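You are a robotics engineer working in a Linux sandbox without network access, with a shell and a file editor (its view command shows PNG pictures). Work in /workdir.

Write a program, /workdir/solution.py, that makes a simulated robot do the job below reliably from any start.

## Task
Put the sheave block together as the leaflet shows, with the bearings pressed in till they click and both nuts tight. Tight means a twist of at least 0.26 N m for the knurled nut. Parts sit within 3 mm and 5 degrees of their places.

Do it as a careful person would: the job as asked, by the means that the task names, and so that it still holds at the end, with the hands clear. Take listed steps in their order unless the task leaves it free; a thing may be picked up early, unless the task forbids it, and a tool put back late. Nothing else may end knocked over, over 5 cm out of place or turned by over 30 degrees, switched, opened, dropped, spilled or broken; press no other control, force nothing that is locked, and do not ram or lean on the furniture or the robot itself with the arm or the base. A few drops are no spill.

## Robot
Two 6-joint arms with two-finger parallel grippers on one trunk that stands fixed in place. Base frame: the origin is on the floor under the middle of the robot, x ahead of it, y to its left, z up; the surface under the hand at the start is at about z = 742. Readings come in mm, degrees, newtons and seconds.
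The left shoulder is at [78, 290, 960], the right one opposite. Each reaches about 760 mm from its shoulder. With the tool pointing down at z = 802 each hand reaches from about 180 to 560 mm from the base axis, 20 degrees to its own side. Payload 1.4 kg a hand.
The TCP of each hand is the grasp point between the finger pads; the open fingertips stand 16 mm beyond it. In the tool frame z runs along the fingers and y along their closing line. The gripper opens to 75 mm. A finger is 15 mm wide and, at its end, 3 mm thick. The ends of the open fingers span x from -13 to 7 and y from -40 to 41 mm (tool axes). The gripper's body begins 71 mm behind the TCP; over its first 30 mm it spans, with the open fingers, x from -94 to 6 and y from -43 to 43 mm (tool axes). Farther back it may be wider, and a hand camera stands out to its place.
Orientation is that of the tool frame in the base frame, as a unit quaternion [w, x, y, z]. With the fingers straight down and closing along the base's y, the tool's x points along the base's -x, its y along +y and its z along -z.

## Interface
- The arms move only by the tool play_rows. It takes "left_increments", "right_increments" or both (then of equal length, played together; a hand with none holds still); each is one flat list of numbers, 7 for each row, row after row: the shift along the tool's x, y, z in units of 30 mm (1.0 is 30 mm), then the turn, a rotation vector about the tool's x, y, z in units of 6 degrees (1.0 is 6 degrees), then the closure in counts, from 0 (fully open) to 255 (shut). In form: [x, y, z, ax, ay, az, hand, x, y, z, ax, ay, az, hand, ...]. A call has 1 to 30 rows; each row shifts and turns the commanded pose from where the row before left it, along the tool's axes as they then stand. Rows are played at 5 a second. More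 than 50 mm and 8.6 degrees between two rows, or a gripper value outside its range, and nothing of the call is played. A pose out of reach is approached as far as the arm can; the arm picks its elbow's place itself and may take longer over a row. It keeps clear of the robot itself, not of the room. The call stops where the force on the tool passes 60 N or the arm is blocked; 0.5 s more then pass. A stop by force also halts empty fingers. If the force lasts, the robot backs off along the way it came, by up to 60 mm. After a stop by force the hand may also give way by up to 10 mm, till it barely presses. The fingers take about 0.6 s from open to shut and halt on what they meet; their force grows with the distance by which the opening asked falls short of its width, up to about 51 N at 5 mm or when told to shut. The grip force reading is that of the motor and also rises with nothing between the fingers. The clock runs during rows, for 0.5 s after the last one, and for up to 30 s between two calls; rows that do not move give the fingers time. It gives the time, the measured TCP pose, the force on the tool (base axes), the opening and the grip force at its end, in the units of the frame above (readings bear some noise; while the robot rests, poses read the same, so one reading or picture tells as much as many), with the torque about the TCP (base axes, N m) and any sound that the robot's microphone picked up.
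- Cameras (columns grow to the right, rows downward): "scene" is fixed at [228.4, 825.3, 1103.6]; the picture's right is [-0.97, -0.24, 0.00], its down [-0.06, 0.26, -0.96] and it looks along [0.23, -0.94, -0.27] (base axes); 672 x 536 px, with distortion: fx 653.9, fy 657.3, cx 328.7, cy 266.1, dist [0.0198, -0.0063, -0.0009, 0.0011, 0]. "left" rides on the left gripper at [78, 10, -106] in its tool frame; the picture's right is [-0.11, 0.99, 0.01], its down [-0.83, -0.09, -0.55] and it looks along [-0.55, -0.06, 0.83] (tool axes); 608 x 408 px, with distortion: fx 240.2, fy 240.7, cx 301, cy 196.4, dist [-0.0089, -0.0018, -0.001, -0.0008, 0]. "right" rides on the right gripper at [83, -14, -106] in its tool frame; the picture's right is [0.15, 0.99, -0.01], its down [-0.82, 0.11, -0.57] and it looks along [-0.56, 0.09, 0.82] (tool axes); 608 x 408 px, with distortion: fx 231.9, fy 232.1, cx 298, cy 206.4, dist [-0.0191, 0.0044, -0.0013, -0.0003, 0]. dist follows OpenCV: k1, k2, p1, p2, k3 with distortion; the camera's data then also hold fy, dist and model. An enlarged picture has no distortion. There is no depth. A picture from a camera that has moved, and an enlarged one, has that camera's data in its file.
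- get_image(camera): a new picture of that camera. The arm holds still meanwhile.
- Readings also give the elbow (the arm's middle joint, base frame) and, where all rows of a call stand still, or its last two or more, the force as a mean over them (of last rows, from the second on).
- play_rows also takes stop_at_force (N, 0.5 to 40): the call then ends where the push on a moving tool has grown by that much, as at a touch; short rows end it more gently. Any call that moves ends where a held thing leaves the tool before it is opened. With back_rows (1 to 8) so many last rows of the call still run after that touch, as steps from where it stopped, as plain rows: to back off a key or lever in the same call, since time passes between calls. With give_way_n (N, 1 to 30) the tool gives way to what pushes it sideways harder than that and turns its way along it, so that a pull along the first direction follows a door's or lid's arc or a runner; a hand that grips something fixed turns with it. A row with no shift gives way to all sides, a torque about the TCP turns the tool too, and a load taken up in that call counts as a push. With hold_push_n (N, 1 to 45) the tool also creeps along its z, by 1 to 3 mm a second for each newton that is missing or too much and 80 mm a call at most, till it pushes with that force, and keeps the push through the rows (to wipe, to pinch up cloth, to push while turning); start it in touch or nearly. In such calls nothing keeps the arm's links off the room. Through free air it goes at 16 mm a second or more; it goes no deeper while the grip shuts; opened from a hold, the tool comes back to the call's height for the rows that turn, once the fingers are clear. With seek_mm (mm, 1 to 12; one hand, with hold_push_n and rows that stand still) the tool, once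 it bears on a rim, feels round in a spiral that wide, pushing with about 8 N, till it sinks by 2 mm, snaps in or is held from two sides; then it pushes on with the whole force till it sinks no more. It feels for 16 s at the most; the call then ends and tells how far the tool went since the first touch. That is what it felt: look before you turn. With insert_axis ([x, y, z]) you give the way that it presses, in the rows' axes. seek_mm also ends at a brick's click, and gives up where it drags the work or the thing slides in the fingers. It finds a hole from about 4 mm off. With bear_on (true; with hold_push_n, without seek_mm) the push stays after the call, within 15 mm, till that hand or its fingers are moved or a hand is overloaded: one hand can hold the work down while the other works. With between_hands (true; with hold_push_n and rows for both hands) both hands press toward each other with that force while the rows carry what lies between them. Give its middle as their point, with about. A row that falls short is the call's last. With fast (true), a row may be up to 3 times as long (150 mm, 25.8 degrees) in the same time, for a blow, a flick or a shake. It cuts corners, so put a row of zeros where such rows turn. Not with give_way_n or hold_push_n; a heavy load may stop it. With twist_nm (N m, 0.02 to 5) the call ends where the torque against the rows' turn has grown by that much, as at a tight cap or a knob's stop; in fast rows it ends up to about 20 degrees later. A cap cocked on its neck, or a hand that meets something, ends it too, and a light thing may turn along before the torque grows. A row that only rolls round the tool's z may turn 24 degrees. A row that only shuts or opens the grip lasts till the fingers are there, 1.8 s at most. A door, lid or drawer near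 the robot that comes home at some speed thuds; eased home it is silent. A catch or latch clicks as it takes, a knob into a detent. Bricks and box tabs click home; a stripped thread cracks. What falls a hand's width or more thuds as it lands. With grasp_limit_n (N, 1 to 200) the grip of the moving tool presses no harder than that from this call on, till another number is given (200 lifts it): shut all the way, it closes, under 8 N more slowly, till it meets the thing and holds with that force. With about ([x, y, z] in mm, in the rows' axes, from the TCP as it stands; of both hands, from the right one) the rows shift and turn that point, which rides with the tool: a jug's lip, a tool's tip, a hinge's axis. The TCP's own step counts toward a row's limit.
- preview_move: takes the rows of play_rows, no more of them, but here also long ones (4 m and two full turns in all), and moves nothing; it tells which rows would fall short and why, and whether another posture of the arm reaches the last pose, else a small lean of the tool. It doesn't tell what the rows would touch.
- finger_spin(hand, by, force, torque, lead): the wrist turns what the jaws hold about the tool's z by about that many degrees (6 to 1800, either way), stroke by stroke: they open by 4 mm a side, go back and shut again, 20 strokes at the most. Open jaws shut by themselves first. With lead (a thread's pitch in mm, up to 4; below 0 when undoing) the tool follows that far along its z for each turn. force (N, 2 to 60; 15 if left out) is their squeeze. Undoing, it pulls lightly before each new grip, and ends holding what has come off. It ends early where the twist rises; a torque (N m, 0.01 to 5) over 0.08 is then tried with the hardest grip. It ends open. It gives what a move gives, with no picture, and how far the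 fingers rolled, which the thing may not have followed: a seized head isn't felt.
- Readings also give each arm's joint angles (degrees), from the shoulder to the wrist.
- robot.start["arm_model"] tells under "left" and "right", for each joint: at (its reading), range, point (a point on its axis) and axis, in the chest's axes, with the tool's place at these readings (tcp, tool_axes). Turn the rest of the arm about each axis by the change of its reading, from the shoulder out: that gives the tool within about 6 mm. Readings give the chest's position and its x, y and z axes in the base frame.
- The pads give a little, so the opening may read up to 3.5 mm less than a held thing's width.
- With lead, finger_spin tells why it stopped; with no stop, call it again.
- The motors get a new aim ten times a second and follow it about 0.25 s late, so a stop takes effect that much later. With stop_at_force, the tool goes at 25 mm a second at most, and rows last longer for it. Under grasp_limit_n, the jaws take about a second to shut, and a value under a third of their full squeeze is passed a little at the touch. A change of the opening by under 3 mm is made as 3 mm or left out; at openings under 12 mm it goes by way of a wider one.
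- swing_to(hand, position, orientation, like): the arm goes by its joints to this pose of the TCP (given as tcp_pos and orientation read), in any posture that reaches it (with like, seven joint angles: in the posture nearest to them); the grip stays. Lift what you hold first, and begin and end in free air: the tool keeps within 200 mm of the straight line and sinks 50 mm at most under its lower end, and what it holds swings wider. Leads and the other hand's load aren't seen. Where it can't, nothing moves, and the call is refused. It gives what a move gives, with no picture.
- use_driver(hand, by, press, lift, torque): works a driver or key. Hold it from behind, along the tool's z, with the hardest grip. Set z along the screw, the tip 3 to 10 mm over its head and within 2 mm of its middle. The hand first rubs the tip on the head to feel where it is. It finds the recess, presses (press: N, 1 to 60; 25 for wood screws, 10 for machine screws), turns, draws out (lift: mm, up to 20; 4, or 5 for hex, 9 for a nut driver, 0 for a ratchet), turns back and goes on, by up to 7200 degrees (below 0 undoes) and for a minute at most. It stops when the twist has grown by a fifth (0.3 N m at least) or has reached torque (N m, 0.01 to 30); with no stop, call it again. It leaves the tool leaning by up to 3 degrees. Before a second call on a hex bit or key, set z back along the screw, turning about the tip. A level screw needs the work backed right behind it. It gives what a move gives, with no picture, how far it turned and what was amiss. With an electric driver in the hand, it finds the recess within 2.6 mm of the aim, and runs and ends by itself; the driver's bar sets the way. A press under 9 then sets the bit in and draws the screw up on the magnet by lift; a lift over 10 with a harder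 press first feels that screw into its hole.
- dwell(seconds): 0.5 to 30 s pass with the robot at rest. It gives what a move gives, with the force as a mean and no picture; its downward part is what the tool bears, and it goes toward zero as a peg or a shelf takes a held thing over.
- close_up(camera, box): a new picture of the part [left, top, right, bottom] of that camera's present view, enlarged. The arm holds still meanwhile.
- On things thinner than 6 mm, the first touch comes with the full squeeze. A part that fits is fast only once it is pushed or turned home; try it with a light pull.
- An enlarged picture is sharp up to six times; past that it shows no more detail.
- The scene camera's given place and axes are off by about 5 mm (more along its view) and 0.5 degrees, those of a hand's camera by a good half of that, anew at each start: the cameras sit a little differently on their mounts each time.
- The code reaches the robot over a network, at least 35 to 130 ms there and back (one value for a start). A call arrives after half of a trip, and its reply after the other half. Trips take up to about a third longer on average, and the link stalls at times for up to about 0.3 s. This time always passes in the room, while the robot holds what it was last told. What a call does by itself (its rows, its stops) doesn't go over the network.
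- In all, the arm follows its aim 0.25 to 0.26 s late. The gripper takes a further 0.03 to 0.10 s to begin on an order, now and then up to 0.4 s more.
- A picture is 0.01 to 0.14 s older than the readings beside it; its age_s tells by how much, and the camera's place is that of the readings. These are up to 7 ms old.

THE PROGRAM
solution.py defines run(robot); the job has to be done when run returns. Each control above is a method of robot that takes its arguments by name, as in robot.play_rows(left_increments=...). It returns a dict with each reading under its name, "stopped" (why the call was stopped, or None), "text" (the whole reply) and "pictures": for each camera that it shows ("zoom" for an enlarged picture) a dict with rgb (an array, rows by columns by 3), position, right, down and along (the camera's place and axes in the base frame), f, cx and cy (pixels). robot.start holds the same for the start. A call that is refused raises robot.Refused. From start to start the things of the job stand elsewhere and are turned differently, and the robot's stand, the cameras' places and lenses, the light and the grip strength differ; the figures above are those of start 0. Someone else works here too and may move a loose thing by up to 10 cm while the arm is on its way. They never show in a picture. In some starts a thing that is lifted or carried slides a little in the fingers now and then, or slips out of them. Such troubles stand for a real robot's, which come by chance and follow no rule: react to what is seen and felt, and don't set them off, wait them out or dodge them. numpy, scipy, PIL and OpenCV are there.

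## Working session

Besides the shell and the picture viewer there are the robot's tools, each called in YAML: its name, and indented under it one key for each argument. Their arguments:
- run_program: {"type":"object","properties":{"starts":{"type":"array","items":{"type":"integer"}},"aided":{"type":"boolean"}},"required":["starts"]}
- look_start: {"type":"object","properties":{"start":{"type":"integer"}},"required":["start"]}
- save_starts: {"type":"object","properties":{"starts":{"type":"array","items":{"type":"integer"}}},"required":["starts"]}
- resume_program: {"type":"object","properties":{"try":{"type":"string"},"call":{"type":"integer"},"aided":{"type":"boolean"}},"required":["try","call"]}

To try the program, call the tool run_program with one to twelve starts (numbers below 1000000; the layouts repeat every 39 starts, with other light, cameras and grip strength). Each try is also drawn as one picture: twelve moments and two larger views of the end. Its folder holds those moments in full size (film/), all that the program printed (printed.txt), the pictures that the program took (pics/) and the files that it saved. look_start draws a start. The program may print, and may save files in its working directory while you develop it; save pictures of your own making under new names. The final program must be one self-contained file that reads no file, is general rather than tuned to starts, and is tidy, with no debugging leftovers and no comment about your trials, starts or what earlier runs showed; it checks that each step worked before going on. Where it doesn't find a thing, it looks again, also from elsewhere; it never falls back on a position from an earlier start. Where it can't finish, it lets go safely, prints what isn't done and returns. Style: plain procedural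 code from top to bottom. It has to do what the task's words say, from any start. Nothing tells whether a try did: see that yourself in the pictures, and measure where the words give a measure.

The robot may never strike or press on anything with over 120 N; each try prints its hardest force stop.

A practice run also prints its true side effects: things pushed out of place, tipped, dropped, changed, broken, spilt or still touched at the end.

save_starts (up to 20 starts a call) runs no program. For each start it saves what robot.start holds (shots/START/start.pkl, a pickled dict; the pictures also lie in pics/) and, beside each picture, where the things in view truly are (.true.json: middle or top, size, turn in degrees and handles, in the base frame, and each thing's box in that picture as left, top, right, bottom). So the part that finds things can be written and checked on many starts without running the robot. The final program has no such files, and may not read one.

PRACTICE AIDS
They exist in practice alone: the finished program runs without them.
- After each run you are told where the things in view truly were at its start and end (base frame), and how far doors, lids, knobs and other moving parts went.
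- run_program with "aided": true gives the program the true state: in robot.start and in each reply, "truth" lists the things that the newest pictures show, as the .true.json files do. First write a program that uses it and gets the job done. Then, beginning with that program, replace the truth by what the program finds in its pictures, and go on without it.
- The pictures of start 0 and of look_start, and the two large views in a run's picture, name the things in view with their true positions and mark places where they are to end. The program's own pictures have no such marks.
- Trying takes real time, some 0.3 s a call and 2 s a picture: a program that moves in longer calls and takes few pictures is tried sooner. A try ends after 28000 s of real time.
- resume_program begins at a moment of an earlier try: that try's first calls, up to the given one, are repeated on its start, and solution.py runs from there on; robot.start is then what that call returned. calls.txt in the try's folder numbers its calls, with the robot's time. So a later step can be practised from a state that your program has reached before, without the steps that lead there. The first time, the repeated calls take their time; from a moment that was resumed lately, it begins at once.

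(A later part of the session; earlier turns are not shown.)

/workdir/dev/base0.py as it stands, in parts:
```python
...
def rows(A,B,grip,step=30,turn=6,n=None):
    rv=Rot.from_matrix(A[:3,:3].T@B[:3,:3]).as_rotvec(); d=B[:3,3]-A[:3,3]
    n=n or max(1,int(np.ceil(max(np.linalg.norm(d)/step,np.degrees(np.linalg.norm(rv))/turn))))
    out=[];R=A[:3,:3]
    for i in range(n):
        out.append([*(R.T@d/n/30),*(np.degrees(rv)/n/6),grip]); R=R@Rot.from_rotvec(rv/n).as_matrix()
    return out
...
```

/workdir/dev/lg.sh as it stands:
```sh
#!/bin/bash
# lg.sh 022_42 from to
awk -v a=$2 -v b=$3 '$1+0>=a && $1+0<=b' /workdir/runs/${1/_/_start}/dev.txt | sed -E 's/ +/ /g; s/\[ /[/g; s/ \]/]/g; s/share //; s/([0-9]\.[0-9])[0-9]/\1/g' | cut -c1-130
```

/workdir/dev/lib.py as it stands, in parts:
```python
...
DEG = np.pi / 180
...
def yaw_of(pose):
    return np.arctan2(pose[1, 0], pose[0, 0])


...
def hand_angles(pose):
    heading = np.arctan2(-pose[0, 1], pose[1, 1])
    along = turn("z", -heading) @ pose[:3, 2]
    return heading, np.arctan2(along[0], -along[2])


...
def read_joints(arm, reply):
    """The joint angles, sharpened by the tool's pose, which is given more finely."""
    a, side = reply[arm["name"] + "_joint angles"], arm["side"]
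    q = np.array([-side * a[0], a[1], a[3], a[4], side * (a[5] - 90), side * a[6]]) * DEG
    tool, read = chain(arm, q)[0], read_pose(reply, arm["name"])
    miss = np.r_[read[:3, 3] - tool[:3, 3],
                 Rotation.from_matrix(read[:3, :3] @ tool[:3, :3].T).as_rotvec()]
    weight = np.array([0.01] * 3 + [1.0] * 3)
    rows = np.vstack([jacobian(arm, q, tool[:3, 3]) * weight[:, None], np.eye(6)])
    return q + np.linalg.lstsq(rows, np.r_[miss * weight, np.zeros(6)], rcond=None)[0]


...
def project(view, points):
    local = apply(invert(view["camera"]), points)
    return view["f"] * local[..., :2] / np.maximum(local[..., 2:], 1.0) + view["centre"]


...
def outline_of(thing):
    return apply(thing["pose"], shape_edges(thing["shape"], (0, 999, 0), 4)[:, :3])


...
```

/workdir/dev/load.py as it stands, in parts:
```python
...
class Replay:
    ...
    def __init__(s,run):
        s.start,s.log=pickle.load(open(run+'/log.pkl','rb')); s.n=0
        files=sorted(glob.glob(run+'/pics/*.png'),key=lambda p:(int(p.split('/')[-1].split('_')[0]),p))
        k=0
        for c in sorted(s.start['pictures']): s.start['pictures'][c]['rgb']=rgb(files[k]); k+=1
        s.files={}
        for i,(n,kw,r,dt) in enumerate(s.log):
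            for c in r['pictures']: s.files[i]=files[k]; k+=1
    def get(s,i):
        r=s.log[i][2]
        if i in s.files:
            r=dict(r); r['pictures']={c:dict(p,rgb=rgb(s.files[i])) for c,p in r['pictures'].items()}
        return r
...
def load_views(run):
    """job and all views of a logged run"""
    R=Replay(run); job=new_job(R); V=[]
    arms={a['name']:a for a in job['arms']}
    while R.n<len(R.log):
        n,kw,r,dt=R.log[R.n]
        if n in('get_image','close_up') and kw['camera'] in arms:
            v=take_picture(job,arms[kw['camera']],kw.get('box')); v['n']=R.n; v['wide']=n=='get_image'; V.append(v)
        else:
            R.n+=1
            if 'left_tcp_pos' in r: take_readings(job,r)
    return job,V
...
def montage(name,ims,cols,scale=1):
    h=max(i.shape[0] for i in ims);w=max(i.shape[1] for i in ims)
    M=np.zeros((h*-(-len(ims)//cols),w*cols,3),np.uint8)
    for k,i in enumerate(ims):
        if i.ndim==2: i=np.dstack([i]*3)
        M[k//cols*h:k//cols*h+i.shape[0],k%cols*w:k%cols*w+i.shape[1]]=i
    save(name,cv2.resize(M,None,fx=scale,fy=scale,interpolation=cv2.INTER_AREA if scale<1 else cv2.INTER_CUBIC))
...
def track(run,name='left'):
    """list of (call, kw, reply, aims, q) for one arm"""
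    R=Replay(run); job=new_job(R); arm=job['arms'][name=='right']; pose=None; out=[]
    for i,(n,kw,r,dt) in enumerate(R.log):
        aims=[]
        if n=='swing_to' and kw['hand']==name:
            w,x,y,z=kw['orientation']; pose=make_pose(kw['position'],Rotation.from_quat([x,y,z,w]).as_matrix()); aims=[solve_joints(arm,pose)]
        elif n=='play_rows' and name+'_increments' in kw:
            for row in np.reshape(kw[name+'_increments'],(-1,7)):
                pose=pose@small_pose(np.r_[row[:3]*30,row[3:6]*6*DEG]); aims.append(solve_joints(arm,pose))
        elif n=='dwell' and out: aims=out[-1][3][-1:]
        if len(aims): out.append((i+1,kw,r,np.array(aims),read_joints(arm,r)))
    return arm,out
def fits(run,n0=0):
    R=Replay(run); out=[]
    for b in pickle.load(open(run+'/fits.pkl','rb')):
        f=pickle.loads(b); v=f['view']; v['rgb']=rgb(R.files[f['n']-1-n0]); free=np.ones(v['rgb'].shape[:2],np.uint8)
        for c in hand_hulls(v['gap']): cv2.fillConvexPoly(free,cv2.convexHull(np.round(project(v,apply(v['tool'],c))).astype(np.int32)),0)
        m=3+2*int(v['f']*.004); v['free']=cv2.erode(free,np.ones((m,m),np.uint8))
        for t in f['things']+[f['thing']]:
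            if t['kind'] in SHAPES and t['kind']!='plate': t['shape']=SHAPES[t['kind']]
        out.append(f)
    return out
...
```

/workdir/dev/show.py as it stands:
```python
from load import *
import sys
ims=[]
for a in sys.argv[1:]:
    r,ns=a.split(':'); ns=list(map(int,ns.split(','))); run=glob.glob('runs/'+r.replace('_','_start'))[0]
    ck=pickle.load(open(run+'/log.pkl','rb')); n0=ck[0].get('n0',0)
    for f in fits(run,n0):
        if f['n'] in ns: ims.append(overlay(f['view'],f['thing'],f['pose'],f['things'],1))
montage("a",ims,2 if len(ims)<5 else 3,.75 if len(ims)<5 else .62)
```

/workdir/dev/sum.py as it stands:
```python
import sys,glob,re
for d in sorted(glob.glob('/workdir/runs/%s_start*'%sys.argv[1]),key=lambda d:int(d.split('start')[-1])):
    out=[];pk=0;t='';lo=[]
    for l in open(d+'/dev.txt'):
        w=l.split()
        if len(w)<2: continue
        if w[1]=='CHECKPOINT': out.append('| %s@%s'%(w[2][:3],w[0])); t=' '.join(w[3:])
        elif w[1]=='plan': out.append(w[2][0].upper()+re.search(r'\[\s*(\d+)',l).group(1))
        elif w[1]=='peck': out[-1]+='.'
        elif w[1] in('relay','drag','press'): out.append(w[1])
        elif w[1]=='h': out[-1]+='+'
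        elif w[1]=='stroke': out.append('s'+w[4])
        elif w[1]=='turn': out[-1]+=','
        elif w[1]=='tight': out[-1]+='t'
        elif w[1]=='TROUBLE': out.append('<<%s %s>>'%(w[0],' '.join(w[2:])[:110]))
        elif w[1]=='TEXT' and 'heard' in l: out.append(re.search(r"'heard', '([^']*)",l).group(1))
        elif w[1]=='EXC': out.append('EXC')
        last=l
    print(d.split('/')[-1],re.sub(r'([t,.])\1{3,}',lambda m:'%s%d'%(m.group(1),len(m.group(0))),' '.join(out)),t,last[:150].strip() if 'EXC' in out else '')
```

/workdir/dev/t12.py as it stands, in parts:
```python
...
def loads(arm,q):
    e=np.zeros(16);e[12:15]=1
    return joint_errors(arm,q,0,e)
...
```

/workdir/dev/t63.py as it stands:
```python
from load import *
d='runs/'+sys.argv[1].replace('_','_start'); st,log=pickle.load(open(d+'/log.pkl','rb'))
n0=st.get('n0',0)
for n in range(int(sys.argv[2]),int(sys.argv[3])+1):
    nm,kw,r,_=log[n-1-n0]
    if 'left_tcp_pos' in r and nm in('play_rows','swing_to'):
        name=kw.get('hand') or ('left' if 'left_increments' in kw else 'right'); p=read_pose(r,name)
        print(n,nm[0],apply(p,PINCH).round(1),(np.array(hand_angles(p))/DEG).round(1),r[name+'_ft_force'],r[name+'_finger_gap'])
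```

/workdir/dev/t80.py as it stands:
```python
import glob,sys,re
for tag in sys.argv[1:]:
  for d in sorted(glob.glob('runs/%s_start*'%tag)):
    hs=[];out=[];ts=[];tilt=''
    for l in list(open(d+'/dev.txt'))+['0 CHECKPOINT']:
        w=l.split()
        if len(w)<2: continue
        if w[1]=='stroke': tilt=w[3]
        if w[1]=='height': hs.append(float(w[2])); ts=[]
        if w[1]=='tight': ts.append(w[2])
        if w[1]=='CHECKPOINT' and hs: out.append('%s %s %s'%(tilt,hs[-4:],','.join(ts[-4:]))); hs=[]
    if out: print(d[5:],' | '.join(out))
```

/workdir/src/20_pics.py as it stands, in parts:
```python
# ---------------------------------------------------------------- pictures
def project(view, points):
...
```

resume_program:
  try: "030_start233"
  call: 639

```text
start 233: the program ran to its end; ended at 1648 s after 704 calls; force stops 0; side effects: none; picture: runs/033_start233/film.png
truly, at the start (base frame, mm): pulley wall plate middle [559.0, -13.0, 775.0], turned -97.0 degrees; cover plate middle [455.0, -4.0, 753.0], turned 94.0 degrees; steel pillar middle [450.0, 213.0, 761.0], turned -106.0 degrees; brass spacer middle [554.0, 198.0, 744.0], turned 76.0 degrees; brass spacer middle [464.0, -169.0, 744.0], turned -86.0 degrees; pulley sheave middle [624.0, -165.0, 748.0], turned -73.0 degrees; keeper roller middle [557.0, 296.0, 769.0], turned 129.0 degrees; thick washer middle [542.0, 354.0, 756.0], turned -82.0 degrees; brass spacer middle [466.0, -226.0, 744.0], turned 165.0 degrees; brass spacer middle [625.0, 193.0, 744.0], turned 89.0 degrees; pulley sheave middle [654.0, -330.0, 748.0], turned -56.0 degrees; keeper roller middle [404.0, 139.0, 761.0], turned -89.0 degrees; thick washer middle [518.0, 303.0, 756.0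], turned 97.0 degrees; flanged bearing middle [654.0, -27.0, 747.0], turned 151.0 degrees; knurled nut middle [654.0, 120.0, 746.0], turned -53.0 degrees; flanged bearing middle [526.0, -216.0, 747.0], turned -129.0 degrees
truly, at the end (base frame, mm): pulley wall plate middle [545.0, -27.0, 775.0], turned -99.0 degrees; cover plate middle [545.0, -27.0, 792.0], turned 82.0 degrees; steel pillar middle [545.0, -28.0, 767.0], turned -128.0 degrees; brass spacer middle [553.0, 26.0, 785.0], turned 40.0 degrees; brass spacer middle [538.0, -81.0, 785.0], turned -85.0 degrees; pulley sheave middle [537.0, -81.0, 764.0], turned -34.0 degrees; keeper roller middle [559.0, 65.0, 767.0], turned 101.0 degrees; brass spacer middle [537.0, -81.0, 750.0], turned 159.0 degrees; brass spacer middle [553.0, 26.0, 750.0], turned 85.0 degrees; pulley sheave middle [553.0, 26.0, 764.0], turned -1.0 degrees; keeper roller middle [532.0, -120.0, 767.0], turned -131.0 degrees; thick washer middle [537.0, -81.0, 796.0], turned 69.0 degrees; flanged bearing middle [553.0, 26.0, 772.0], turned 134.0 degrees; knurled nut middle [537.0, -81.0, 804.0], turned -78.0 degrees; flanged bearing middle [537.0, -81.0, 772.0], turned -137.0 degrees; knurled nut middle [553.0, 26.0, 804.0], turned 38.0 degrees
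Attempt 1 at a nut failed: the left arm stopped: stopped in row 5 (left hand): the held thing left the tool; the commanded pose is now the measured one.
```

```bash
cd /workdir && python3 - <<'E'
import re
s=open('dev/sum.py').read()
s=s.replace("' '.join(out),t,","re.sub(r'([t,.])\\1{3,}',lambda m:'%s%d'%(m.group(1),len(m.group(0))),' '.join(out)),t,")
open('dev/sum.py','w').write(s)
E
python3 dev/sum.py 033; dev/lg.sh 033_233 639 720 | grep -E "miss|peck" | head -20; python3 dev/t80.py 033
```

```text
033_start233 | was@641 L40. | nut@663 L31 <<674 the left arm stopped: stopped in row 5 (left hand): the held thing left the tool; the commanded pose is now th>> L31.6 s17,16t112 | nut@1047 L40.. s19,14t111 t=1283 real=904 mb=193 cpu=23 
658 peck [2.1 0.5 -7.4] [-3.5 0.5 1.9]
033_start233 44.0 [58.56, 58.54, 58.31, 58.28]  | 26.0 [58.53, 58.4, 58.15, 57.86] 
```

resume_program:
  try: "030_start198"
  call: 489

```text
start 198: the program ran to its end; ended at 1367 s after 622 calls; force stops 0; side effects: none; picture: runs/034_start198/film.png
truly, at the start (base frame, mm): pulley wall plate middle [571.0, -38.0, 776.0], turned -84.0 degrees; cover plate middle [423.0, -19.0, 753.0], turned 101.0 degrees; steel pillar middle [400.0, 149.0, 762.0], turned 148.0 degrees; brass spacer middle [653.0, -330.0, 744.0], turned -84.0 degrees; brass spacer middle [565.0, -290.0, 744.0], turned 140.0 degrees; pulley sheave middle [619.0, -212.0, 748.0], turned -35.0 degrees; keeper roller middle [433.0, 378.0, 762.0], turned 67.0 degrees; thick washer middle [522.0, 302.0, 757.0], turned 72.0 degrees; brass spacer middle [545.0, 155.0, 744.0], turned 155.0 degrees; brass spacer middle [468.0, 91.0, 744.0], turned 139.0 degrees; pulley sheave middle [569.0,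 -386.0, 748.0], turned 24.0 degrees; keeper roller middle [617.0, 127.0, 762.0], turned -61.0 degrees; thick washer middle [510.0, 243.0, 757.0], turned 116.0 degrees; flanged bearing middle [469.0, -200.0, 747.0], turned -86.0 degrees; knurled nut middle [452.0, -272.0, 746.0], turned -132.0 degrees; flanged bearing middle [364.0, -23.0, 747.0], turned 126.0 degrees
truly, at the end (base frame, mm): pulley wall plate middle [571.0, -36.0, 776.0], turned -84.0 degrees; cover plate middle [570.0, -37.0, 793.0], turned 96.0 degrees; steel pillar middle [571.0, -36.0, 768.0], turned 123.0 degrees; brass spacer middle [577.0, -90.0, 785.0], turned -58.0 degrees; brass spacer middle [576.0, -90.0, 750.0], turned 159.0 degrees; pulley sheave middle [565.0, 17.0, 764.0], turned 9.0 degrees; keeper roller middle [561.0, 57.0, 768.0], turned 30.0 degrees; thick washer middle [565.0, 17.0, 796.0], turned 48.0 degrees; brass spacer middle [565.0, 17.0, 785.0], turned 139.0 degrees; brass spacer middle [565.0, 17.0, 750.0], turned 150.0 degrees; pulley sheave middle [576.0, -90.0, 764.0], turned 103.0 degrees; keeper roller middle [580.0, -130.0, 768.0], turned -115.0 degrees; thick washer middle [576.0, -90.0, 796.0], turned 70.0 degrees; flanged bearing middle [576.0, -90.0, 772.0], turned -88.0 degrees; knurled nut middle [576.0, -90.0, 805.0], turned -115.0 degrees; flanged bearing middle [565.0, 17.0, 772.0], turned 148.0 degrees
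Attempt 1 at a washer failed: the plate is not where it was.
Attempt 1 at a washer failed: the fingers closed to 0.3 mm on the washer.
Attempt 1 at a nut failed: the plate is not where it was.
Attempt 2 at a nut failed: the plate is not where it was.
gave up a nut could not be fitted in 2 attempts
```

resume_program:
  try: "030_start201"
  call: 633

```text
start 201: the program ran to its end; ended at 1235 s after 367 calls; force stops 0; side effects: none; picture: runs/035_start201/film.png
truly, at the start (base frame, mm): pulley wall plate middle [473.0, 131.0, 781.0], turned -80.0 degrees; cover plate middle [326.0, 70.0, 758.0], turned 95.0 degrees; steel pillar middle [308.0, 340.0, 767.0], turned 107.0 degrees; brass spacer middle [388.0, 71.0, 749.0], turned -16.0 degrees; brass spacer middle [514.0, -231.0, 749.0], turned 84.0 degrees; pulley sheave middle [473.0, -175.0, 753.0], turned -96.0 degrees; keeper roller middle [383.0, 202.0, 767.0], turned -28.0 degrees; thick washer middle [430.0, 417.0, 762.0], turned 103.0 degrees; brass spacer middle [419.0, -299.0, 749.0], turned 85.0 degrees; brass spacer middle [530.0, 255.0, 749.0], turned -74.0 degrees; pulley sheave middle [518.0, -61.0, 753.0], turned -1.0 degrees; keeper roller middle [376.0, 393.0, 767.0], turned -17.0 degrees; thick washer middle [447.0, 359.0, 762.0], turned -79.0 degrees; flanged bearing middle [412.0, 36.0, 752.0], turned -11.0 degrees; knurled nut middle [396.0, 325.0, 751.0], turned -150.0 degrees; flanged bearing middle [369.0, -122.0, 752.0], turned -133.0 degrees
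truly, at the end (base frame, mm): pulley wall plate middle [458.0, 134.0, 781.0], turned -98.0 degrees; cover plate middle [458.0, 133.0, 798.0], turned 82.0 degrees; steel pillar middle [459.0, 134.0, 773.0], turned 98.0 degrees; pulley sheave middle [452.0, 80.0, 769.0], turned -55.0 degrees; keeper roller middle [446.0, 41.0, 773.0], turned -56.0 degrees; thick washer middle [451.0, 80.0, 801.0], turned 70.0 degrees; pulley sheave middle [465.0, 187.0, 769.0], turned -36.0 degrees; keeper roller middle [471.0, 227.0, 773.0], turned -61.0 degrees; flanged bearing middle [465.0, 187.0, 777.0], turned -10.0 degrees; knurled nut middle [451.0, 80.0, 810.0], turned 173.0 degrees; flanged bearing middle [452.0, 80.0, 777.0], turned -118.0 degrees; knurled nut middle [466.0, 187.0, 810.0], turned -64.0 degrees; air tank middle [494.0, 546.0, 767.0], turned 58.0 degrees; peg board middle [466.0, 393.0, 754.0], turned -79.0 degrees
```

```bash
cd /workdir && sed -i "s/if w\[1\]=='height': hs.append(float(w\[2\])); ts=\[\]/if w[1]=='height': hs.append(float(w[2]))/; s/','.join(ts\[-4:\]))); hs=\[\]/','.join(ts[-5:])+' max free '+max(ts[:-5] or ['']))); hs=[]; ts=[]/" dev/t80.py; python3 dev/sum.py 034; python3 dev/sum.py 035; dev/lg.sh 034_198 489 720 | grep -E "miss|peck" | head -20; python3 dev/t80.py 033 034 035; dev/lg.sh 033_233 663 730 | grep -E "miss|peck|shut|TROU"
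```

```text
034_start198 | cov@491 L44. | was@521 L31 <<534 the plate is not where it was>> L31. | was@612 R31 <<622 the fingers closed to 0.3 mm on the washer>> R31.. | nut@650 R31.. s17,16t121 | nut@966 L31. s17,6 <<1039 the plate is not where it was>> s17, <<1108 the plate is not where it was>> t=1175 real=1290 mb=195 cpu=27 
035_start201 | nut@635 L14. s23,11t175 t=831 real=0 mb=81 cpu=0 
509 peck [0.1 1.0 -12.0] [0.3 -0.1 -0.3]
607 peck [2.1 1.1 -9.3] [1.1 -0.5 0.6]
641 peck [2.3 0.9 -1.0] [3.8 2.1 7.]
643 miss [0. 0. 0.] 0.0 [1.8 2.0 -0.7] [0.4 0.2 57.2]
645 peck [0.9 0.6 -8.7] [1.7 -0.4 2.3]
665 peck [5.4 0.6 -0.5] [0.6 0.2 3.1]
667 miss [0. 0. 0.] -0.0 [5.9 0.6 -0.0] [-0.3 0.2 57.2]
669 peck [-0.2 -0.3 -6.3] [0.6 -0.8 1.9]
033_start233 44.0 [58.56, 58.54, 58.31, 58.28] 0.07,0.1,0.08,0.33,0.7 max free 0.14 | 26.0 [58.53, 58.4, 58.15, 57.86] 0.44,0.11,0.11,0.18,0.55 max free 0.44
034_start198 40.0 [59.17, 59.03, 58.96, 58.8] 0.28,0.31,0.32,0.12,0.53 max free 0.31 | 40.0 [65.06, 64.5, 64.49, 64.54]  max free 
035_start201 14.0 [58.64, 58.39, 58.32, 58.01] 0.35,0.32,0.1,0.33,0.52 max free 0.37
672 shut 29.2 4.6
674 TROUBLE the left arm stopped: stopped in row 5 (left hand): the held thing left the tool; the commanded pose is now the measur
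```

```bash
cd /workdir && dev/lg.sh 035_201 900 1010 | grep -E "tight|height|look" | tail -62 | awk '{if($2=="tight") printf "%s/%s/%d ",$3,$6,$NF; else print}'; echo; dev/lg.sh 034_198 525 535; dev/lg.sh 034_198 1020 1039;  dev/lg.sh 034_198 1092 1108; dev/lg.sh 034_198 612 622
```

```text
0.0/8.7]/-11 0.0/10.0]/-13 0.1/9.7]/-15 0.1/8.9]/-17 0.0/9.2]/-20 0.0/9.0]/-22 0.0/10.0]/-24 0.1/9.1]/-27 0.0/9.2]/-29 0.0/6.7]/-31 0.0/7.6]/-33 0.0/7.1]/-36 0.0/9.3]/-38 0.0/8.2]/-40 0.1/6.1]/-43 0.0/6.5]/-45 0.0/7.0]/-48 0.0/6.9]/-50 0.0/8.0]/-52 938 look plate 0.7 [0.2 -0.2 -0.2 -0.0 0.0 0.0]
939 height 58.6 free
0.1/6.9]/-8 0.1/7.1]/-11 0.0/7.9]/-13 0.1/10.7]/-15 0.1/9.0]/-17 0.1/8.6]/-20 0.0/7.0]/-22 0.1/8.8]/-24 0.0/9.2]/-26 0.0/7.6]/-29 0.0/8.7]/-31 0.1/8.5]/-33 0.1/7.6]/-36 0.0/9.4]/-38 0.1/7.5]/-40 0.1/7.7]/-43 0.1/8.8]/-45 0.1/8.0]/-47 0.1/9.0]/-49 0.1/9.0]/-51 965 look plate 0.7 [-0.6 0.5 0.1 0.0 -0.1 -0.1]
966 height 58.3 free
0.1/9.2]/-8 0.2/8.9]/-10 0.2/9.6]/-12 0.2/9.9]/-14 0.2/9.3]/-16 0.2/8.7]/-18 0.2/9.3]/-20 0.3/10.0]/-22 0.3/9.3]/-23 0.3/8.8]/-25 0.3/8.2]/-27 983 look plate 0.7 [0.9 0.0 -0.1 0.1 0.2 -0.0]
984 height 58.3 slipped
0.3/9.1]/-7 0.1/8.9]/-9 0.3/9.6]/-10 0.5/8.7]/-10 994 look plate 0.7 [-1. 0.1 0.0 0.0 0.2 -0.2]
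995 height 58.0 tight

526 look washer 0.8 [1.7 -0.5 -1.0 -0. 0.0 0.]
527 settle [1.0 0.4 -1.1]
528 shut 22.4 23.7
530 held washer 0.9 [0.7 -0.1 0.6 -0.2 -0.0 0.]
533 look plate 0.3 [-1.1 12.4 -1.1 0.1 -0.0 3.8]
534 look plate 0.4 [1.2 17.4 -1.2 0.2 -0.5 0.5]
534 TROUBLE the plate is not where it was
1021 look plate 0.6 [0.5 -0.0 -0.2 -0.0 -0.1 -0.1]
1022 seat nut 0.8 [-0.2 -0.1 0.0 0.3 0.4 -0.]
1022 height 64.5 7.0
1028 turn 0.0 [-4.4, 0.4, 0.2] 31.4
1030 look plate 0.6 [0.4 0.0 0.1 0.2 0.2 0.1]
1031 seat nut 0.7 [0.1 -0. 0.5 -0.5 -0.3 -0.]
1031 height 64.4 7.0
1035 TEXT [('stopped', 'stopped in row 7 (left hand): the held thing left the tool; the commanded pose is now the measured one')]
1036 turn -0.0 [-0.1, -0.1, 0.1] 23.4
1038 look plate 0.1 [1.7 -1.9 -0.2 0.0 -0.1 3.0]
1039 look plate 0.2 [-8.7 12.1 1.1 -0.0 -0.1 -4.1]
1039 TROUBLE the plate is not where it was
1095 look plate 0.4 [1.5 -8.7 3.4 0.3 0.1 3.1]
1096 look plate 0.4 [1.5 -10.8 2.9 0.3 -0.0 1.5]
1098 look plate 0.6 [0.7 -5.7 1.8 -0.0 0.3 -1.0]
1099 seat nut 0.6 [0.0 0.3 0.0 -0.6 -0.1 -0.]
1099 height 64.5 7.0
1104 TEXT [('stopped', 'stopped in row 7 (left hand): the torque grew by the amount asked; the commanded pose is now the measured 
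1105 turn 0.0 [-0.5, -0.1, 0.4] 29.4
1107 look plate 0.1 [3.4 -0.6 0.0 -0.0 0.4 2.4]
1108 look plate 0.2 [-0.0 10.5 -0.9 -0.0 0.2 10.9]
1108 TROUBLE the plate is not where it was
612 seat washer 0.9 [-0.1 0.2 -1.0 -1.2 0.1 -0.]
612 CHECKPOINT washer t=771 real=191 mb=195 cpu=17
612 plan right 3.3 [31. 44.6 22.5] 0
616 look washer 0.7 [-0.8 0.9 -1.6 0.0 -0. 0.]
618 look washer 0.8 [0.6 1.4 -0.9 -0.0 -0. 0.]
619 settle [-0.2 1.4 6.0]
620 settle [3.9 1.1 7.8]
621 settle [3.3 0.1 5.6]
622 shut 0.3 0.0
622 TROUBLE the fingers closed to 0.3 mm on the washer
```

```bash
cd /workdir && python3 dev/show.py 034_198:534,618,1031,1038,1099,1107; python3 dev/t63.py 034_198 1023 1037; python3 dev/t63.py 034_198 617 622; dev/lg.sh 034_198 505 520 | grep -E "look|seat|lower"; dev/lg.sh 034_198 590 606 | grep -E "look plate|found"
```

```text
1023 p [567.6  14.6 842.9] [34.  41.2] [-7.0, 5.5, -0.6] 51.8
1024 s [567.6  14.6 843.1] [34.  41.2] [-5.8, 4.6, -0.6] 51.8
1025 p [578.2  17.3 815.8] [34.3 41. ] [-4.6, 2.4, 2.9] 51.5
1026 p [582.3  12.9 816.7] [34.4 41.2] [5.1, -3.1, 0.9] 36.8
1027 p [582.6  10.9 816.5] [34.3 41. ] [3.2, -2.8, 0.4] 31.4
1028 p [585.5  11.4 818.5] [-93.6  42.2] [-4.4, 0.4, 0.2] 31.4
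1029 p [587.2   9.8 822.1] [-93.7  42.3] [-2.3, 1.4, -0.1] 52.2
1032 p [578.1   8.6 824.8] [33.6 41. ] [-5.2, 3.7, 0.1] 52.2
1033 s [578.2   8.  825.9] [33.7 41.2] [-3.3, 2.6, 0.7] 52.2
1034 p [578.8   6.8 833.3] [33.8 41.4] [4.0, -3.3, 1.6] 30.7
1035 p [582.4   4.4 826.9] [-4.5 43.9] [-1.3, -0.2, 0.2] 23.4
1036 s [581.9   3.7 827. ] [-4.7 43.9] [-0.1, -0.1, 0.1] 23.4
1037 p [581.8   3.5 827. ] [-4.7 43.9] [-0.6, 0.6, 0.6] 52.2
617 p [465.   91.  754.6] [43.3 28.3] [-0.6, -1.2, 1.3] 35.8
619 p [468.6  92.4 744.6] [43.1 28.6] [-3.1, -2.3, 3.0] 35.8
620 p [472.8  94.1 746.3] [43.  29.5] [-0.4, 0.7, 2.0] 35.8
621 p [473.3  92.8 744. ] [42.8 29.4] [-2.7, -1.9, 3.7] 35.8
622 p [472.7  93.6 744.7] [42.9 29.4] [0.0, 0.8, 0.1] 0.3
506 look plate 0.6 [1.4 -10.9 1.8 0.0 -0.2 0.9]
510 lower 52 [1.5 1.1 56.9] [1.5 2.2 1.6]
513 look plate 0.6 [-0.0 -3.9 3.5 -0.6 0.1 -0.6]
514 seat cover 0.8 [-0.1 -0.0 4.6 -0.2 0.3 0.5]
520 look plate 0.8 [0.5 0.2 -0.5 -0.0 0.1 0.0]
591 found pl68 bo87 nu89 nu87 wa83 wa73 []
604 look plate 0.6 [-0.9 1.4 0.1 0.5 -0.0 -0.1]
```

View /workdir/v/a.png

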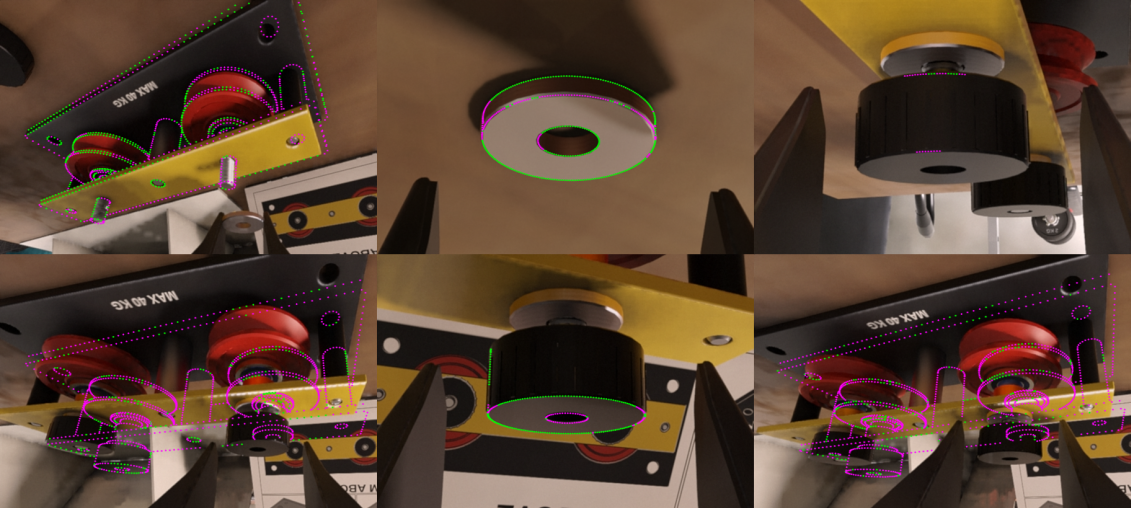

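```bash
cd /workdir && cat > dev/t82.py <<'E'
from load import *
d='runs/'+sys.argv[1].replace('_','_start')
for b in pickle.load(open(d+'/fits.pkl','rb')):
    f=pickle.loads(b)
    if f['thing']['kind']=='plate' and int(sys.argv[2])<=f['n']<=int(sys.argv[3]):
        p=f['pose']; print(f['n'],'%.2f'%f['share'],p[:3,3].round(0),(p[:2,2]/DEG).round(1),round(yaw_of(p)/DEG,1),(np.array(hand_angles(f['view']['tool']))/DEG).round(0))
E
python3 dev/t82.py 034_198 490 610; python3 dev/t82.py 034_198 960 1040; python3 - <<'E'
import sys; sys.path.insert(0,'/workdir/dev')
from load import *
import os; os.chdir('/workdir')
for r,n in (('030_start198',489),('027_start198',None),('030_start233',639)):
    c=pickle.load(open('runs/%s/cks.pkl'%r,'rb')); j=pickle.loads(c[n or min(c)])
    for a in j['arms']: print(r,a['name'],(a['errors']/np.r_[[DEG]*6,1,1,1,[DEG]*3,1,1,1,[DEG]*7]).round(2),round(j['table'],1))
E
```

```text
504 0.56 [569. -32. 738.] [-0.1  0.3] 96.4 [-83.  44.]
506 0.63 [580. -30. 740.] [0. 0.] 97.4 [-83.  44.]
513 0.67 [584. -29. 744.] [-0.6  0.1] 96.8 [-82.  44.]
520 0.81 [584. -29. 743.] [-0.6  0.2] 96.8 [-84.  45.]
533 0.30 [572. -31. 742.] [-0.4  0.2] 100.7 [-17.  32.]
534 0.40 [566. -30. 742.] [-0.3 -0.3] 97.4 [-17.  32.]
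604 0.68 [568. -33. 738.] [ 0.5 -0. ] 96.5 [-19.  31.]
963 0.66 [568. -32. 736.] [0.9 0.3] 96.5 [-1. 40.]
979 0.64 [570. -34. 738.] [0.4 0.4] 96.5 [-29.  30.]
988 0.48 [580. -31. 740.] [ 0.3 -0.5] 96.6 [35. 40.]
990 0.44 [591. -27. 742.] [ 0.2 -0.9] 99.6 [35. 40.]
991 0.48 [591. -28. 742.] [ 0.2 -0.6] 99.1 [35. 40.]
999 0.58 [589. -28. 743.] [-0.5 -0.5] 97.1 [-93.  40.]
1006 0.64 [592. -28. 745.] [-0.9  0.4] 97.1 [-93.  40.]
1013 0.64 [593. -28. 745.] [-1.   0.5] 97.0 [-94.  41.]
1021 0.61 [593. -27. 745.] [-1.   0.4] 96.8 [-94.  42.]
1030 0.62 [593. -27. 745.] [-0.8  0.7] 96.9 [-93.  41.]
1038 0.17 [595. -25. 745.] [-0.8  0.5] 100.0 [-4. 40.]
1039 0.21 [582. -37. 747.] [-0.8  0.5] 92.7 [-4. 40.]
030_start198 left [ 0.61  0.27  0.7   3.56 -0.15  0.23 -0.11 -4.8   4.3   0.21  0.11  0.06 12.92  2.03 -1.89 -0.11 -1.02  0.    0.05  0.03  0.12  0.12] 738.1
030_start198 right [ -0.27   0.46   0.26  -3.61   3.04   0.44   2.39  -2.7    0.69   0.25  -0.13   0.17 -12.92  -2.03   2.14  -0.12  -0.97  -0.     0.07  -0.     0.43   0.22] 738.1
027_start198 left [ 0.49  0.63  0.09  4.   -0.05  0.59  2.63 -4.79 -1.61  0.28 -0.09  0.19 13.4   2.49 -3.23 -0.03 -0.98  0.    0.04  0.01 -0.34  0.07] 739.7
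027_start198 right [ -0.15   0.2   -0.15  -3.     2.92   0.25   1.9   -2.66   0.84   0.27   0.05   0.18 -13.4   -2.49   2.44  -0.09  -0.9   -0.     0.07   0.01   0.25   0.11] 739.7
030_start233 left [ 0.75  0.51 -0.07 -0.9  -3.62  1.    2.24  2.81 -2.32  0.01 -0.19 -0.1   1.65  5.73 -0.4   0.32 -1.3   0.    0.05  0.03  0.23  0.1 ] 738.8
030_start233 right [-0.72 -0.11 -0.18 -0.97  2.46 -4.18 -0.34 -2.91  3.87  0.03 -0.03  0.16 -1.65 -5.73  0.66 -0.15 -0.52 -0.    0.05  0.03  0.23  0.1 ] 738.8
```

```bash
cd /workdir && python3 dev/t82.py 030_198 660 830 | awk 'NR%3==0'; echo; python3 dev/sum.py 027 | grep 198 | cut -c200-; python3 dev/t82.py 027_198 500 900 | awk 'NR%3==0'; python3 dev/show.py 034_198:520,979,991,1021
```

```text
669 0.68 [581. -30. 742.] [-0.4 -0.2] 96.7 [-83.  43.]
693 0.44 [569. -33. 740.] [-0.2  0.3] 97.3 [-18.  31.]
714 0.67 [571. -33. 739.] [0.4 0.2] 96.3 [-17.  43.]
726 0.66 [570. -32. 737.] [0.6 0.1] 96.4 [-17.  43.]
738 0.68 [572. -32. 738.] [0.7 0.1] 96.5 [-17.  42.]
750 0.67 [575. -31. 738.] [0.6 0.1] 96.6 [-17.  41.]
780 0.67 [574. -32. 740.] [0.4 0.2] 96.5 [-16.  43.]
801 0.68 [569. -32. 738.] [ 0.3 -0.1] 96.6 [-29.  30.]
813 0.65 [579. -30. 741.] [0.3 0.1] 96.5 [35. 40.]
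828 0.68 [589. -27. 744.] [0.2 0.4] 96.7 [35. 40.]

r does not sit in the fingers as it was taken>> L26.. | spa@392 R31. | pil@415 R36. | rol@436 L26. | rol@459 relay R31. | cov@501 L44.14 <<575 the cover does not go onto its post>> L44.14 <<654 the cover does not go onto its post>> L44. | was@684 L31 <<698 the plate is not where it was>> L31... | was@784 L44... | nut@814 L31. s17,19tt | nut@994 R31. s17,16t9 <<1157 the right arm stopped: stopped in row 2 (right hand): the held thing left the tool; the commanded pose is now >> s17t5 t=1249 real=1783 mb=358 cpu=101 
518 0.23 [579. -31. 739.] [0.2 0.2] 96.9 [-83.  44.]
530 0.51 [579. -26. 739.] [-0.3  0.1] 96.7 [-83.  46.]
542 0.51 [578. -27. 739.] [-0.5  0.1] 96.5 [-83.  47.]
554 0.53 [577. -27. 738.] [-0.5  0.1] 96.3 [-83.  47.]
566 0.52 [578. -27. 738.] [-0.6  0. ] 96.4 [-83.  47.]
595 0.57 [573. -28. 738.] [-0.1  0.1] 96.4 [-83.  44.]
605 0.61 [578. -27. 739.] [-0.4  0.1] 96.5 [-83.  44.]
617 0.60 [577. -27. 738.] [-0.4 -0. ] 96.4 [-83.  44.]
629 0.57 [576. -27. 738.] [-0.4 -0. ] 96.4 [-83.  45.]
641 0.61 [576. -27. 738.] [-0.4 -0.1] 96.4 [-83.  45.]
653 0.61 [576. -27. 738.] [-0.3 -0. ] 96.4 [-83.  45.]
683 0.70 [581. -25. 741.] [-0.3 -0.2] 96.5 [-83.  43.]
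768 0.70 [567. -31. 740.] [0.  0.1] 96.4 [-19.  31.]
783 0.66 [568. -30. 740.] [0.2 0.2] 96.5 [-19.  30.]
806 0.65 [567. -30. 737.] [0.2 0.2] 96.8 [-16.  45.]
837 0.66 [573. -31. 741.] [0.3 0.2] 96.5 [35. 40.]
858 0.66 [582. -30. 744.] [0.  0.4] 96.8 [35. 40.]
880 0.68 [584. -29. 745.] [-0.3  0.3] 96.9 [35. 40.]
```

View /workdir/v/a.png

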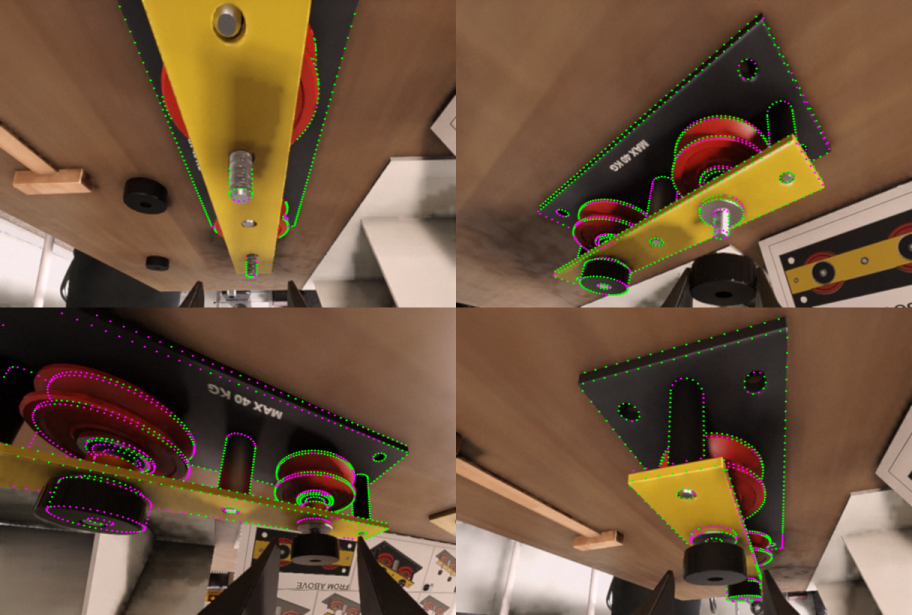

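```bash
cd /workdir && cat src/20_pics.py | sed -n 1,63p; cat > dev/t83.py <<'E'
from load import *
d='runs/'+sys.argv[1].replace('_','_start'); st,log=pickle.load(open(d+'/log.pkl','rb')); n0=st.get('n0',0)
for b in pickle.load(open(d+'/fits.pkl','rb')):
    f=pickle.loads(b)
    if f['thing']['kind']=='plate' and f['n'] in map(int,sys.argv[2].split(',')):
        p=f['pose']; nm,kw,r,_=log[f['n']-1-n0]; k=f['n']-1-n0
        while 'left_tcp_pos' not in log[k][2]: k-=1
        print(f['n'],p[:3,3].round(0),log[k][2][kw['camera']+'_joint angles'],(f['view']['camera'][:3,3]-r['pictures']['zoom']['position']).round(1))
E
python3 dev/t83.py 034_198 504,506,513,520,604,979,988,991,1006,1030
```

```text
# ---------------------------------------------------------------- pictures
def project(view, points):
    local = apply(invert(view["camera"]), points)
    return view["f"] * local[..., :2] / np.maximum(local[..., 2:], 1.0) + view["centre"]


def scale_of(view, pose):
    """Pixels for each mm at this pose."""
    return view["f"] / max(apply(invert(view["camera"]), pose[:3, 3])[2], 50)


def take_picture(job, arm, box=None):
    """A picture of the hand's camera, free of distortion; with a box, that part enlarged."""
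    if box is None:
        picture = job["robot"].get_image(camera=arm["name"])["pictures"][arm["name"]]
    else:
        reply = job["robot"].close_up(camera=arm["name"], box=[float(side) for side in box])
        picture = reply["pictures"]["zoom"]
    tool = read_camera(picture) @ invert(arm["mount"])
    if np.linalg.norm((tool - chain(arm, arm["q"])[0])[:3, 3]) > 0.3:      # the arm has crept on
        note_joints(arm, solve_joints(arm, tool))
    f, cx, cy = picture["f"], picture["cx"] - 0.5, picture["cy"] - 0.5
    rgb, filled = picture["rgb"], np.broadcast_to(np.uint8(1), picture["rgb"].shape[:2])
    if box is None and picture.get("dist") is not None:
        lenses = [np.array([[f, 0, cx], [0, fy, cy], [0, 0, 1]]) for fy in (picture["fy"], f)]
        rgb, filled = (cv2.undistort(image, lenses[0], np.array(picture["dist"], float), None, lenses[1])
                       for image in (rgb, 255 * filled))
        filled //= 255
    view = {"rgb": rgb, "filled": filled, "f": f, "centre": np.array([cx, cy]),
            "arm": arm, "q": arm["q"], "play": arm["play"], "gap": arm["gap"]}
    view["n"] = getattr(job["robot"], "n", 0)  #D
    place_view(view)
    return view


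def place_view(view):
    """Works out where the camera stood and which pixels the hand leaves free."""
    arm, free = view["arm"], view["filled"].copy()
    view["tool"] = true_pose(arm, view["q"], view["play"], arm["errors"])
    view["camera"] = view["tool"] @ camera_mount(arm)
    for corners in hand_hulls(view["gap"]):
        pixels = project(view, apply(view["tool"], corners))
        cv2.fillConvexPoly(free, cv2.convexHull(np.round(pixels).astype(np.int32)), 0)
    margin = 3 + 2 * int(view["f"] * arm["blur"])
    view["free"] = cv2.erode(free, np.ones((margin, margin), np.uint8))


def wide_view(arm, tool):
    """What the hand's camera would take in with the tool at this pose."""
    return dict(arm["lens"], camera=tool @ camera_mount(arm))


def zoom_on(job, arm, points, margin):
    """An enlarged picture that holds these points with a margin (mm) round them."""
    wide = wide_view(arm, tool_pose(arm))
    points = np.atleast_2d(points)
    pixels, size = np.clip(project(wide, points), 0, wide["size"]), wide["size"]
    pad = margin * wide["f"] / np.linalg.norm(points - wide["camera"][:3, 3], axis=1).mean()
    half = size * np.clip(np.max((np.ptp(pixels, axis=0) + 2 * pad) / size), 1 / 6, 0.8) / 2
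    middle = np.clip((pixels.min(axis=0) + pixels.max(axis=0)) / 2, half, size - half)
    return take_picture(job, arm, np.r_[middle - half, middle + half])


504 [569. -32. 738.] [29.0, 54.3, 0.0, 62.1, 29.9, 55.1, -45.2] [  0.7  10.9 -11.8]
506 [580. -30. 740.] [27.2, 64.1, 0.0, 44.2, 38.7, 54.5, -47.4] [  0.9  10.5 -12.4]
513 [584. -29. 744.] [26.5, 67.8, 0.0, 35.1, 44.1, 54.1, -47.1] [  1.2  10.3 -12.5]
520 [584. -29. 743.] [26.2, 67.2, 0.0, 35.4, 44.7, 53.7, -48.9] [  1.1  10.2 -12.7]
604 [568. -33. 738.] [31.5, 52.2, 0.0, 62.7, 30.2, 95.8, 10.6] [ 4.9 13.8 -8.5]
979 [570. -34. 738.] [30.0, 53.6, 0.0, 58.2, 34.2, 89.4, 0.5] [ 3.4 11.7 -8.6]
988 [580. -31. 740.] [38.3, 66.9, 0.0, 33.8, 60.6, 127.3, 67.4] [  7.9  17.1 -11.4]
991 [591. -28. 742.] [37.1, 73.7, 0.0, 24.9, 62.0, 127.5, 66.3] [  7.   15.9 -11.4]
1006 [592. -28. 745.] [21.8, 76.8, 0.0, 19.8, 63.0, 52.6, -67.1] [  0.2  10.2 -12.3]
1030 [593. -27. 745.] [21.6, 77.1, 0.0, 19.0, 62.8, 52.0, -67.2] [  0.2  10.  -12.4]
```

```bash
cd /workdir && cat > dev/t84.py <<'E'
from load import *
for d in sorted(glob.glob('runs/027_*')+glob.glob('runs/03[034]_*')):
    st,log=pickle.load(open(d+'/log.pkl','rb')); n0=st.get('n0',0); rows={'left':[],'right':[]}
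    drag=[int(l.split()[0]) for l in open(d+'/dev.txt') if ' drag ' in l]
    for b in pickle.load(open(d+'/fits.pkl','rb')):
        f=pickle.loads(b)
        if f['thing']['kind']=='plate' and f['share']>0.58 and f['n']>max(drag+[0])+12:
            k=f['n']-1-n0; cam=log[k][1]['camera']
            while 'left_tcp_pos' not in log[k][2]: k-=1
            rows[cam].append(np.r_[log[k][2][cam+'_joint angles'][3],f['pose'][:3,3]])
    out=[]
    for cam,a in rows.items():
        a=np.array(a).reshape(-1,4)
        if len(a)<4 or a[:,0].min()>48 or (a[:,0]>52).sum()<1: continue
        ref=np.median(a[a[:,0]>52,1:],0)
        out.append(cam[0]+' '+' '.join('%d:%s'%(lo,','.join('%d'%v for v in (np.median(a[(a[:,0]>=lo)&(a[:,0]<lo+10),1:],0)-ref).round())) for lo in(40,30,20,10) if ((a[:,0]>=lo)&(a[:,0]<lo+10)).any()))
    if out: print(d[5:],' | '.join(out))
E
python3 dev/t84.py; python3 - <<'E'
import pickle
st,log=pickle.load(open('/workdir/runs/034_start198/log.pkl','rb')); n0=st['n0']
for n in (978,987,1005,1029):
    r=log[n-1-n0][2]; print(n,r.get('chest position'),r.get('chest axes'),r.get('left_elbow'),r.get('left_ft_force'))
E
sed -n 1,130p src/40_calib.py | grep -v '^$' | sed -n '/^def calibrate/,/^def /p'
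```

```text
027_start198 l 40:2,0,2 30:6,0,4 20:9,-1,5 10:13,-1,6 | r 40:-5,-2,2 30:-5,-7,4
027_start208 l 40:0,0,1 30:-1,-1,0 | r 40:0,0,0 30:0,0,-1
027_start211 l 40:0,0,0 30:-4,-1,0 | r 40:1,-7,2 30:0,-5,0
027_start213 l 40:-1,0,0 30:-1,0,0 | r 30:-2,-1,0 20:-1,0,0
027_start224 l 40:0,0,0 | r 40:0,-1,0 30:0,-1,0
027_start233 l 40:0,0,-1 30:0,0,-1
030_start198 l 40:5,0,1 30:34,11,4 20:23,9,6 10:23,7,7 | r 40:1,1,0 30:50,12,5
030_start200 l 40:0,0,0 30:0,0,0 | r 40:0,0,0
030_start203 l 40:-2,0,0 30:-1,0,0 | r 40:1,0,1
030_start204 l 40:0,0,-1 | r 40:1,-1,1
030_start224 r 30:0,0,0
030_start233 r 40:0,0,-1
033_start233 l 40:0,0,0 30:0,0,0 | r 30:2,0,0
034_start198 l 40:11,3,2 30:15,4,5 20:17,6,5 10:24,6,7 | r 40:1,-3,2 30:1,-5,2
978 [-0.1, -0.1, 960.0] [[1.0, 0.0, 0.0], [0.0, 1.0, 0.0], [0.0, 0.0, 1.0]] [261.1, 184.0, 1116.7] [-3.1, 0.5, 0.1]
987 [-0.1, -0.1, 960.0] [[1.0, 0.0, 0.0], [0.0, 1.0, 0.0], [0.0, 0.0, 1.0]] [266.0, 137.1, 1062.9] [-7.7, 7.9, -0.2]
1005 [-0.1, -0.1, 960.0] [[1.0, 0.0, 0.0], [0.0, 1.0, 0.0], [0.0, 0.0, 1.0]] [317.0, 196.8, 1019.8] [-0.2, -0.2, -1.0]
1029 [-0.1, -0.1, 960.0] [[1.0, 0.0, 0.0], [0.0, 1.0, 0.0], [0.0, 0.0, 1.0]] [318.1, 198.1, 1019.1] [-2.3, 1.4, -0.1]
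def calibrate(job, more_links=()):
    """Finds the errors of both arms, and the table's height, such that all the linked rays meet.
    A link holds two stations, a ray from each, and the spot's height over the table, if known.
    """
    views, links = job["stations"], np.array([*job["links"], *more_links])
    if len(links) < 200:
        raise Trouble("the pictures have too little in common to calibrate the arms")
    i, j, a, b = links[:, 0].astype(int), links[:, 1].astype(int), links[:, 2:5], links[:, 5:8]
    shared, rows = 2 * len(ERROR_MEAN) + 1, np.arange(len(links))
    def cameras_at(values):
        errors = dict(zip(("left", "right"), values[1:shared].reshape(2, -1)))
        return np.array([true_pose(v["arm"], v["q"], v["play"], errors[v["arm"]["name"]])
                         @ v["arm"]["mount"] @ small_pose(errors[v["arm"]["name"]][MOUNT_ERRORS])
                         @ small_pose(stray) for v, stray in zip(views, values[shared:].reshape(-1, 6))])
    strays = np.tile(CAMERA_STRAY, len(views))
    values = np.hstack([job["table"], *(arm["errors"] for arm in job["arms"]), 0 * strays])
    mean = np.hstack([job["table"], *(arm["prior"][0] for arm in job["arms"]), 0 * strays])
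    trust = block_diag(0.01, *(arm["prior"][1] for arm in job["arms"]), np.diag(strays**-2))
    for noise in (0.03, 0.02, 0.01, 0.005, 0.003, 0.002, 0.001, 0.001, 0.001):
        cameras, heights = cameras_at(values), values[0] + links[:, 8]
        misses = ray_misses(cameras[i], a, cameras[j], b, heights)
        slopes = np.zeros((len(links), len(values)))
        for k, nudge in enumerate(np.eye(shared, len(values)) * 1e-5):
            moved = cameras_at(values + nudge)
            slopes[:, k] = ray_misses(moved[i], a, moved[j], b, heights + nudge[0]) - misses
        for k, nudge in enumerate(np.eye(6) * 1e-5, shared):
            moved = cameras @ small_pose(nudge)
            slopes[rows, k + 6 * i] = ray_misses(moved[i], a, cameras[j], b, heights) - misses
            slopes[rows, k + 6 * j] = ray_misses(cameras[i], a, moved[j], b, heights) - misses
        slopes /= 1e-5
        weighted = slopes.T / (noise**2 + misses**2)
        values -= np.linalg.solve(weighted @ slopes + trust, weighted @ misses + trust @ (values - mean))
    if np.median(np.abs(misses)) > 0.15 * DEG:
        raise Trouble("the pictures do not agree with the arms' readings")
    job["table"] = values[0]
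    for arm, errors in zip(job["arms"], values[1:shared].reshape(2, -1)):
        arm["errors"] = errors
    for view in views + job["views"]:
        place_view(view)
    return misses, values[shared:].reshape(-1, 6)
```

```bash
cd /workdir && grep -n "^def " dev/load.py | cut -c1-120; ls runs/034_start198/film | tr '\n' ' '; grep -E "^ *(520|1006|1030|1099)\b" runs/034_start198/calls.txt | cut -c1-100; cat > dev/t85.py <<'E'
from load import *
run='runs/034_start198'; n0=489; ims=[]
for f in fits(run,n0):
    if f['n'] in (504,520,1021) and f['thing']['kind']=='plate':
        im=f['view']['rgb'].copy()
        for t in f['things']:
            if t['kind']!='plate':
                for p in project(f['view'],outline_of(t)): cv2.circle(im,tuple(np.clip(p,-99,9999).astype(int).tolist()),1,(0,255,0),-1)
        j=pickle.loads(pickle.load(open('runs/030_start198/cks.pkl','rb'))[489])
        for p in project(f['view'],j['clutter']): cv2.circle(im,tuple(np.clip(p,-99,9999).astype(int).tolist()),2,(0,255,255),-1)
        ims.append(im)
montage('a',ims,3,.62)
E
python3 dev/t85.py
```

```text
5:def rgb(p): return cv2.imread(p)[:,:,::-1].copy()
26:def load_views(run):
38:def survey(s):
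42:def save(name,im): cv2.imwrite('/workdir/v/'+name+'.png',np.ascontiguousarray(im[:,:,::-1]) if im.ndim==3 else im)
43:def montage(name,ims,cols,scale=1):
51:def truth_things(R):
58:def overlay(view,thing,pose,others,z=2,crop=None):
68:def cal(s,fresh=False,tags=('high','low')):
96:def track(run,name='left'):
109:def fits(run,n0=0):
119:def high_survey(tag,fresh=False):
147:def layout(s):
155:def layout_job(s):
161:def rgb_top(views,level,step=2.0,corner=(200,-600),size=(560,1400)):
171:def any_survey(tag):
179:def ck(tag,n=None):
181:def run_views(tag,upto=99999,kinds=('get_image',)):
194:def new_survey(tag,upto,first=0):
199:def resurvey(tag,c,first,upto):
00_0s.png 01_35s.png 02_101s.png 03_157s.png 04_228s.png 05_337s.png 06_465s.png 07_639s.png 08_876s.png 09_1023s.png 10_1193s.png 11_1367s.png 520 670.4 s close_up
1006 1236.0 s close_up
1030 1273.8 s close_up
1099 1347.2 s close_up
```

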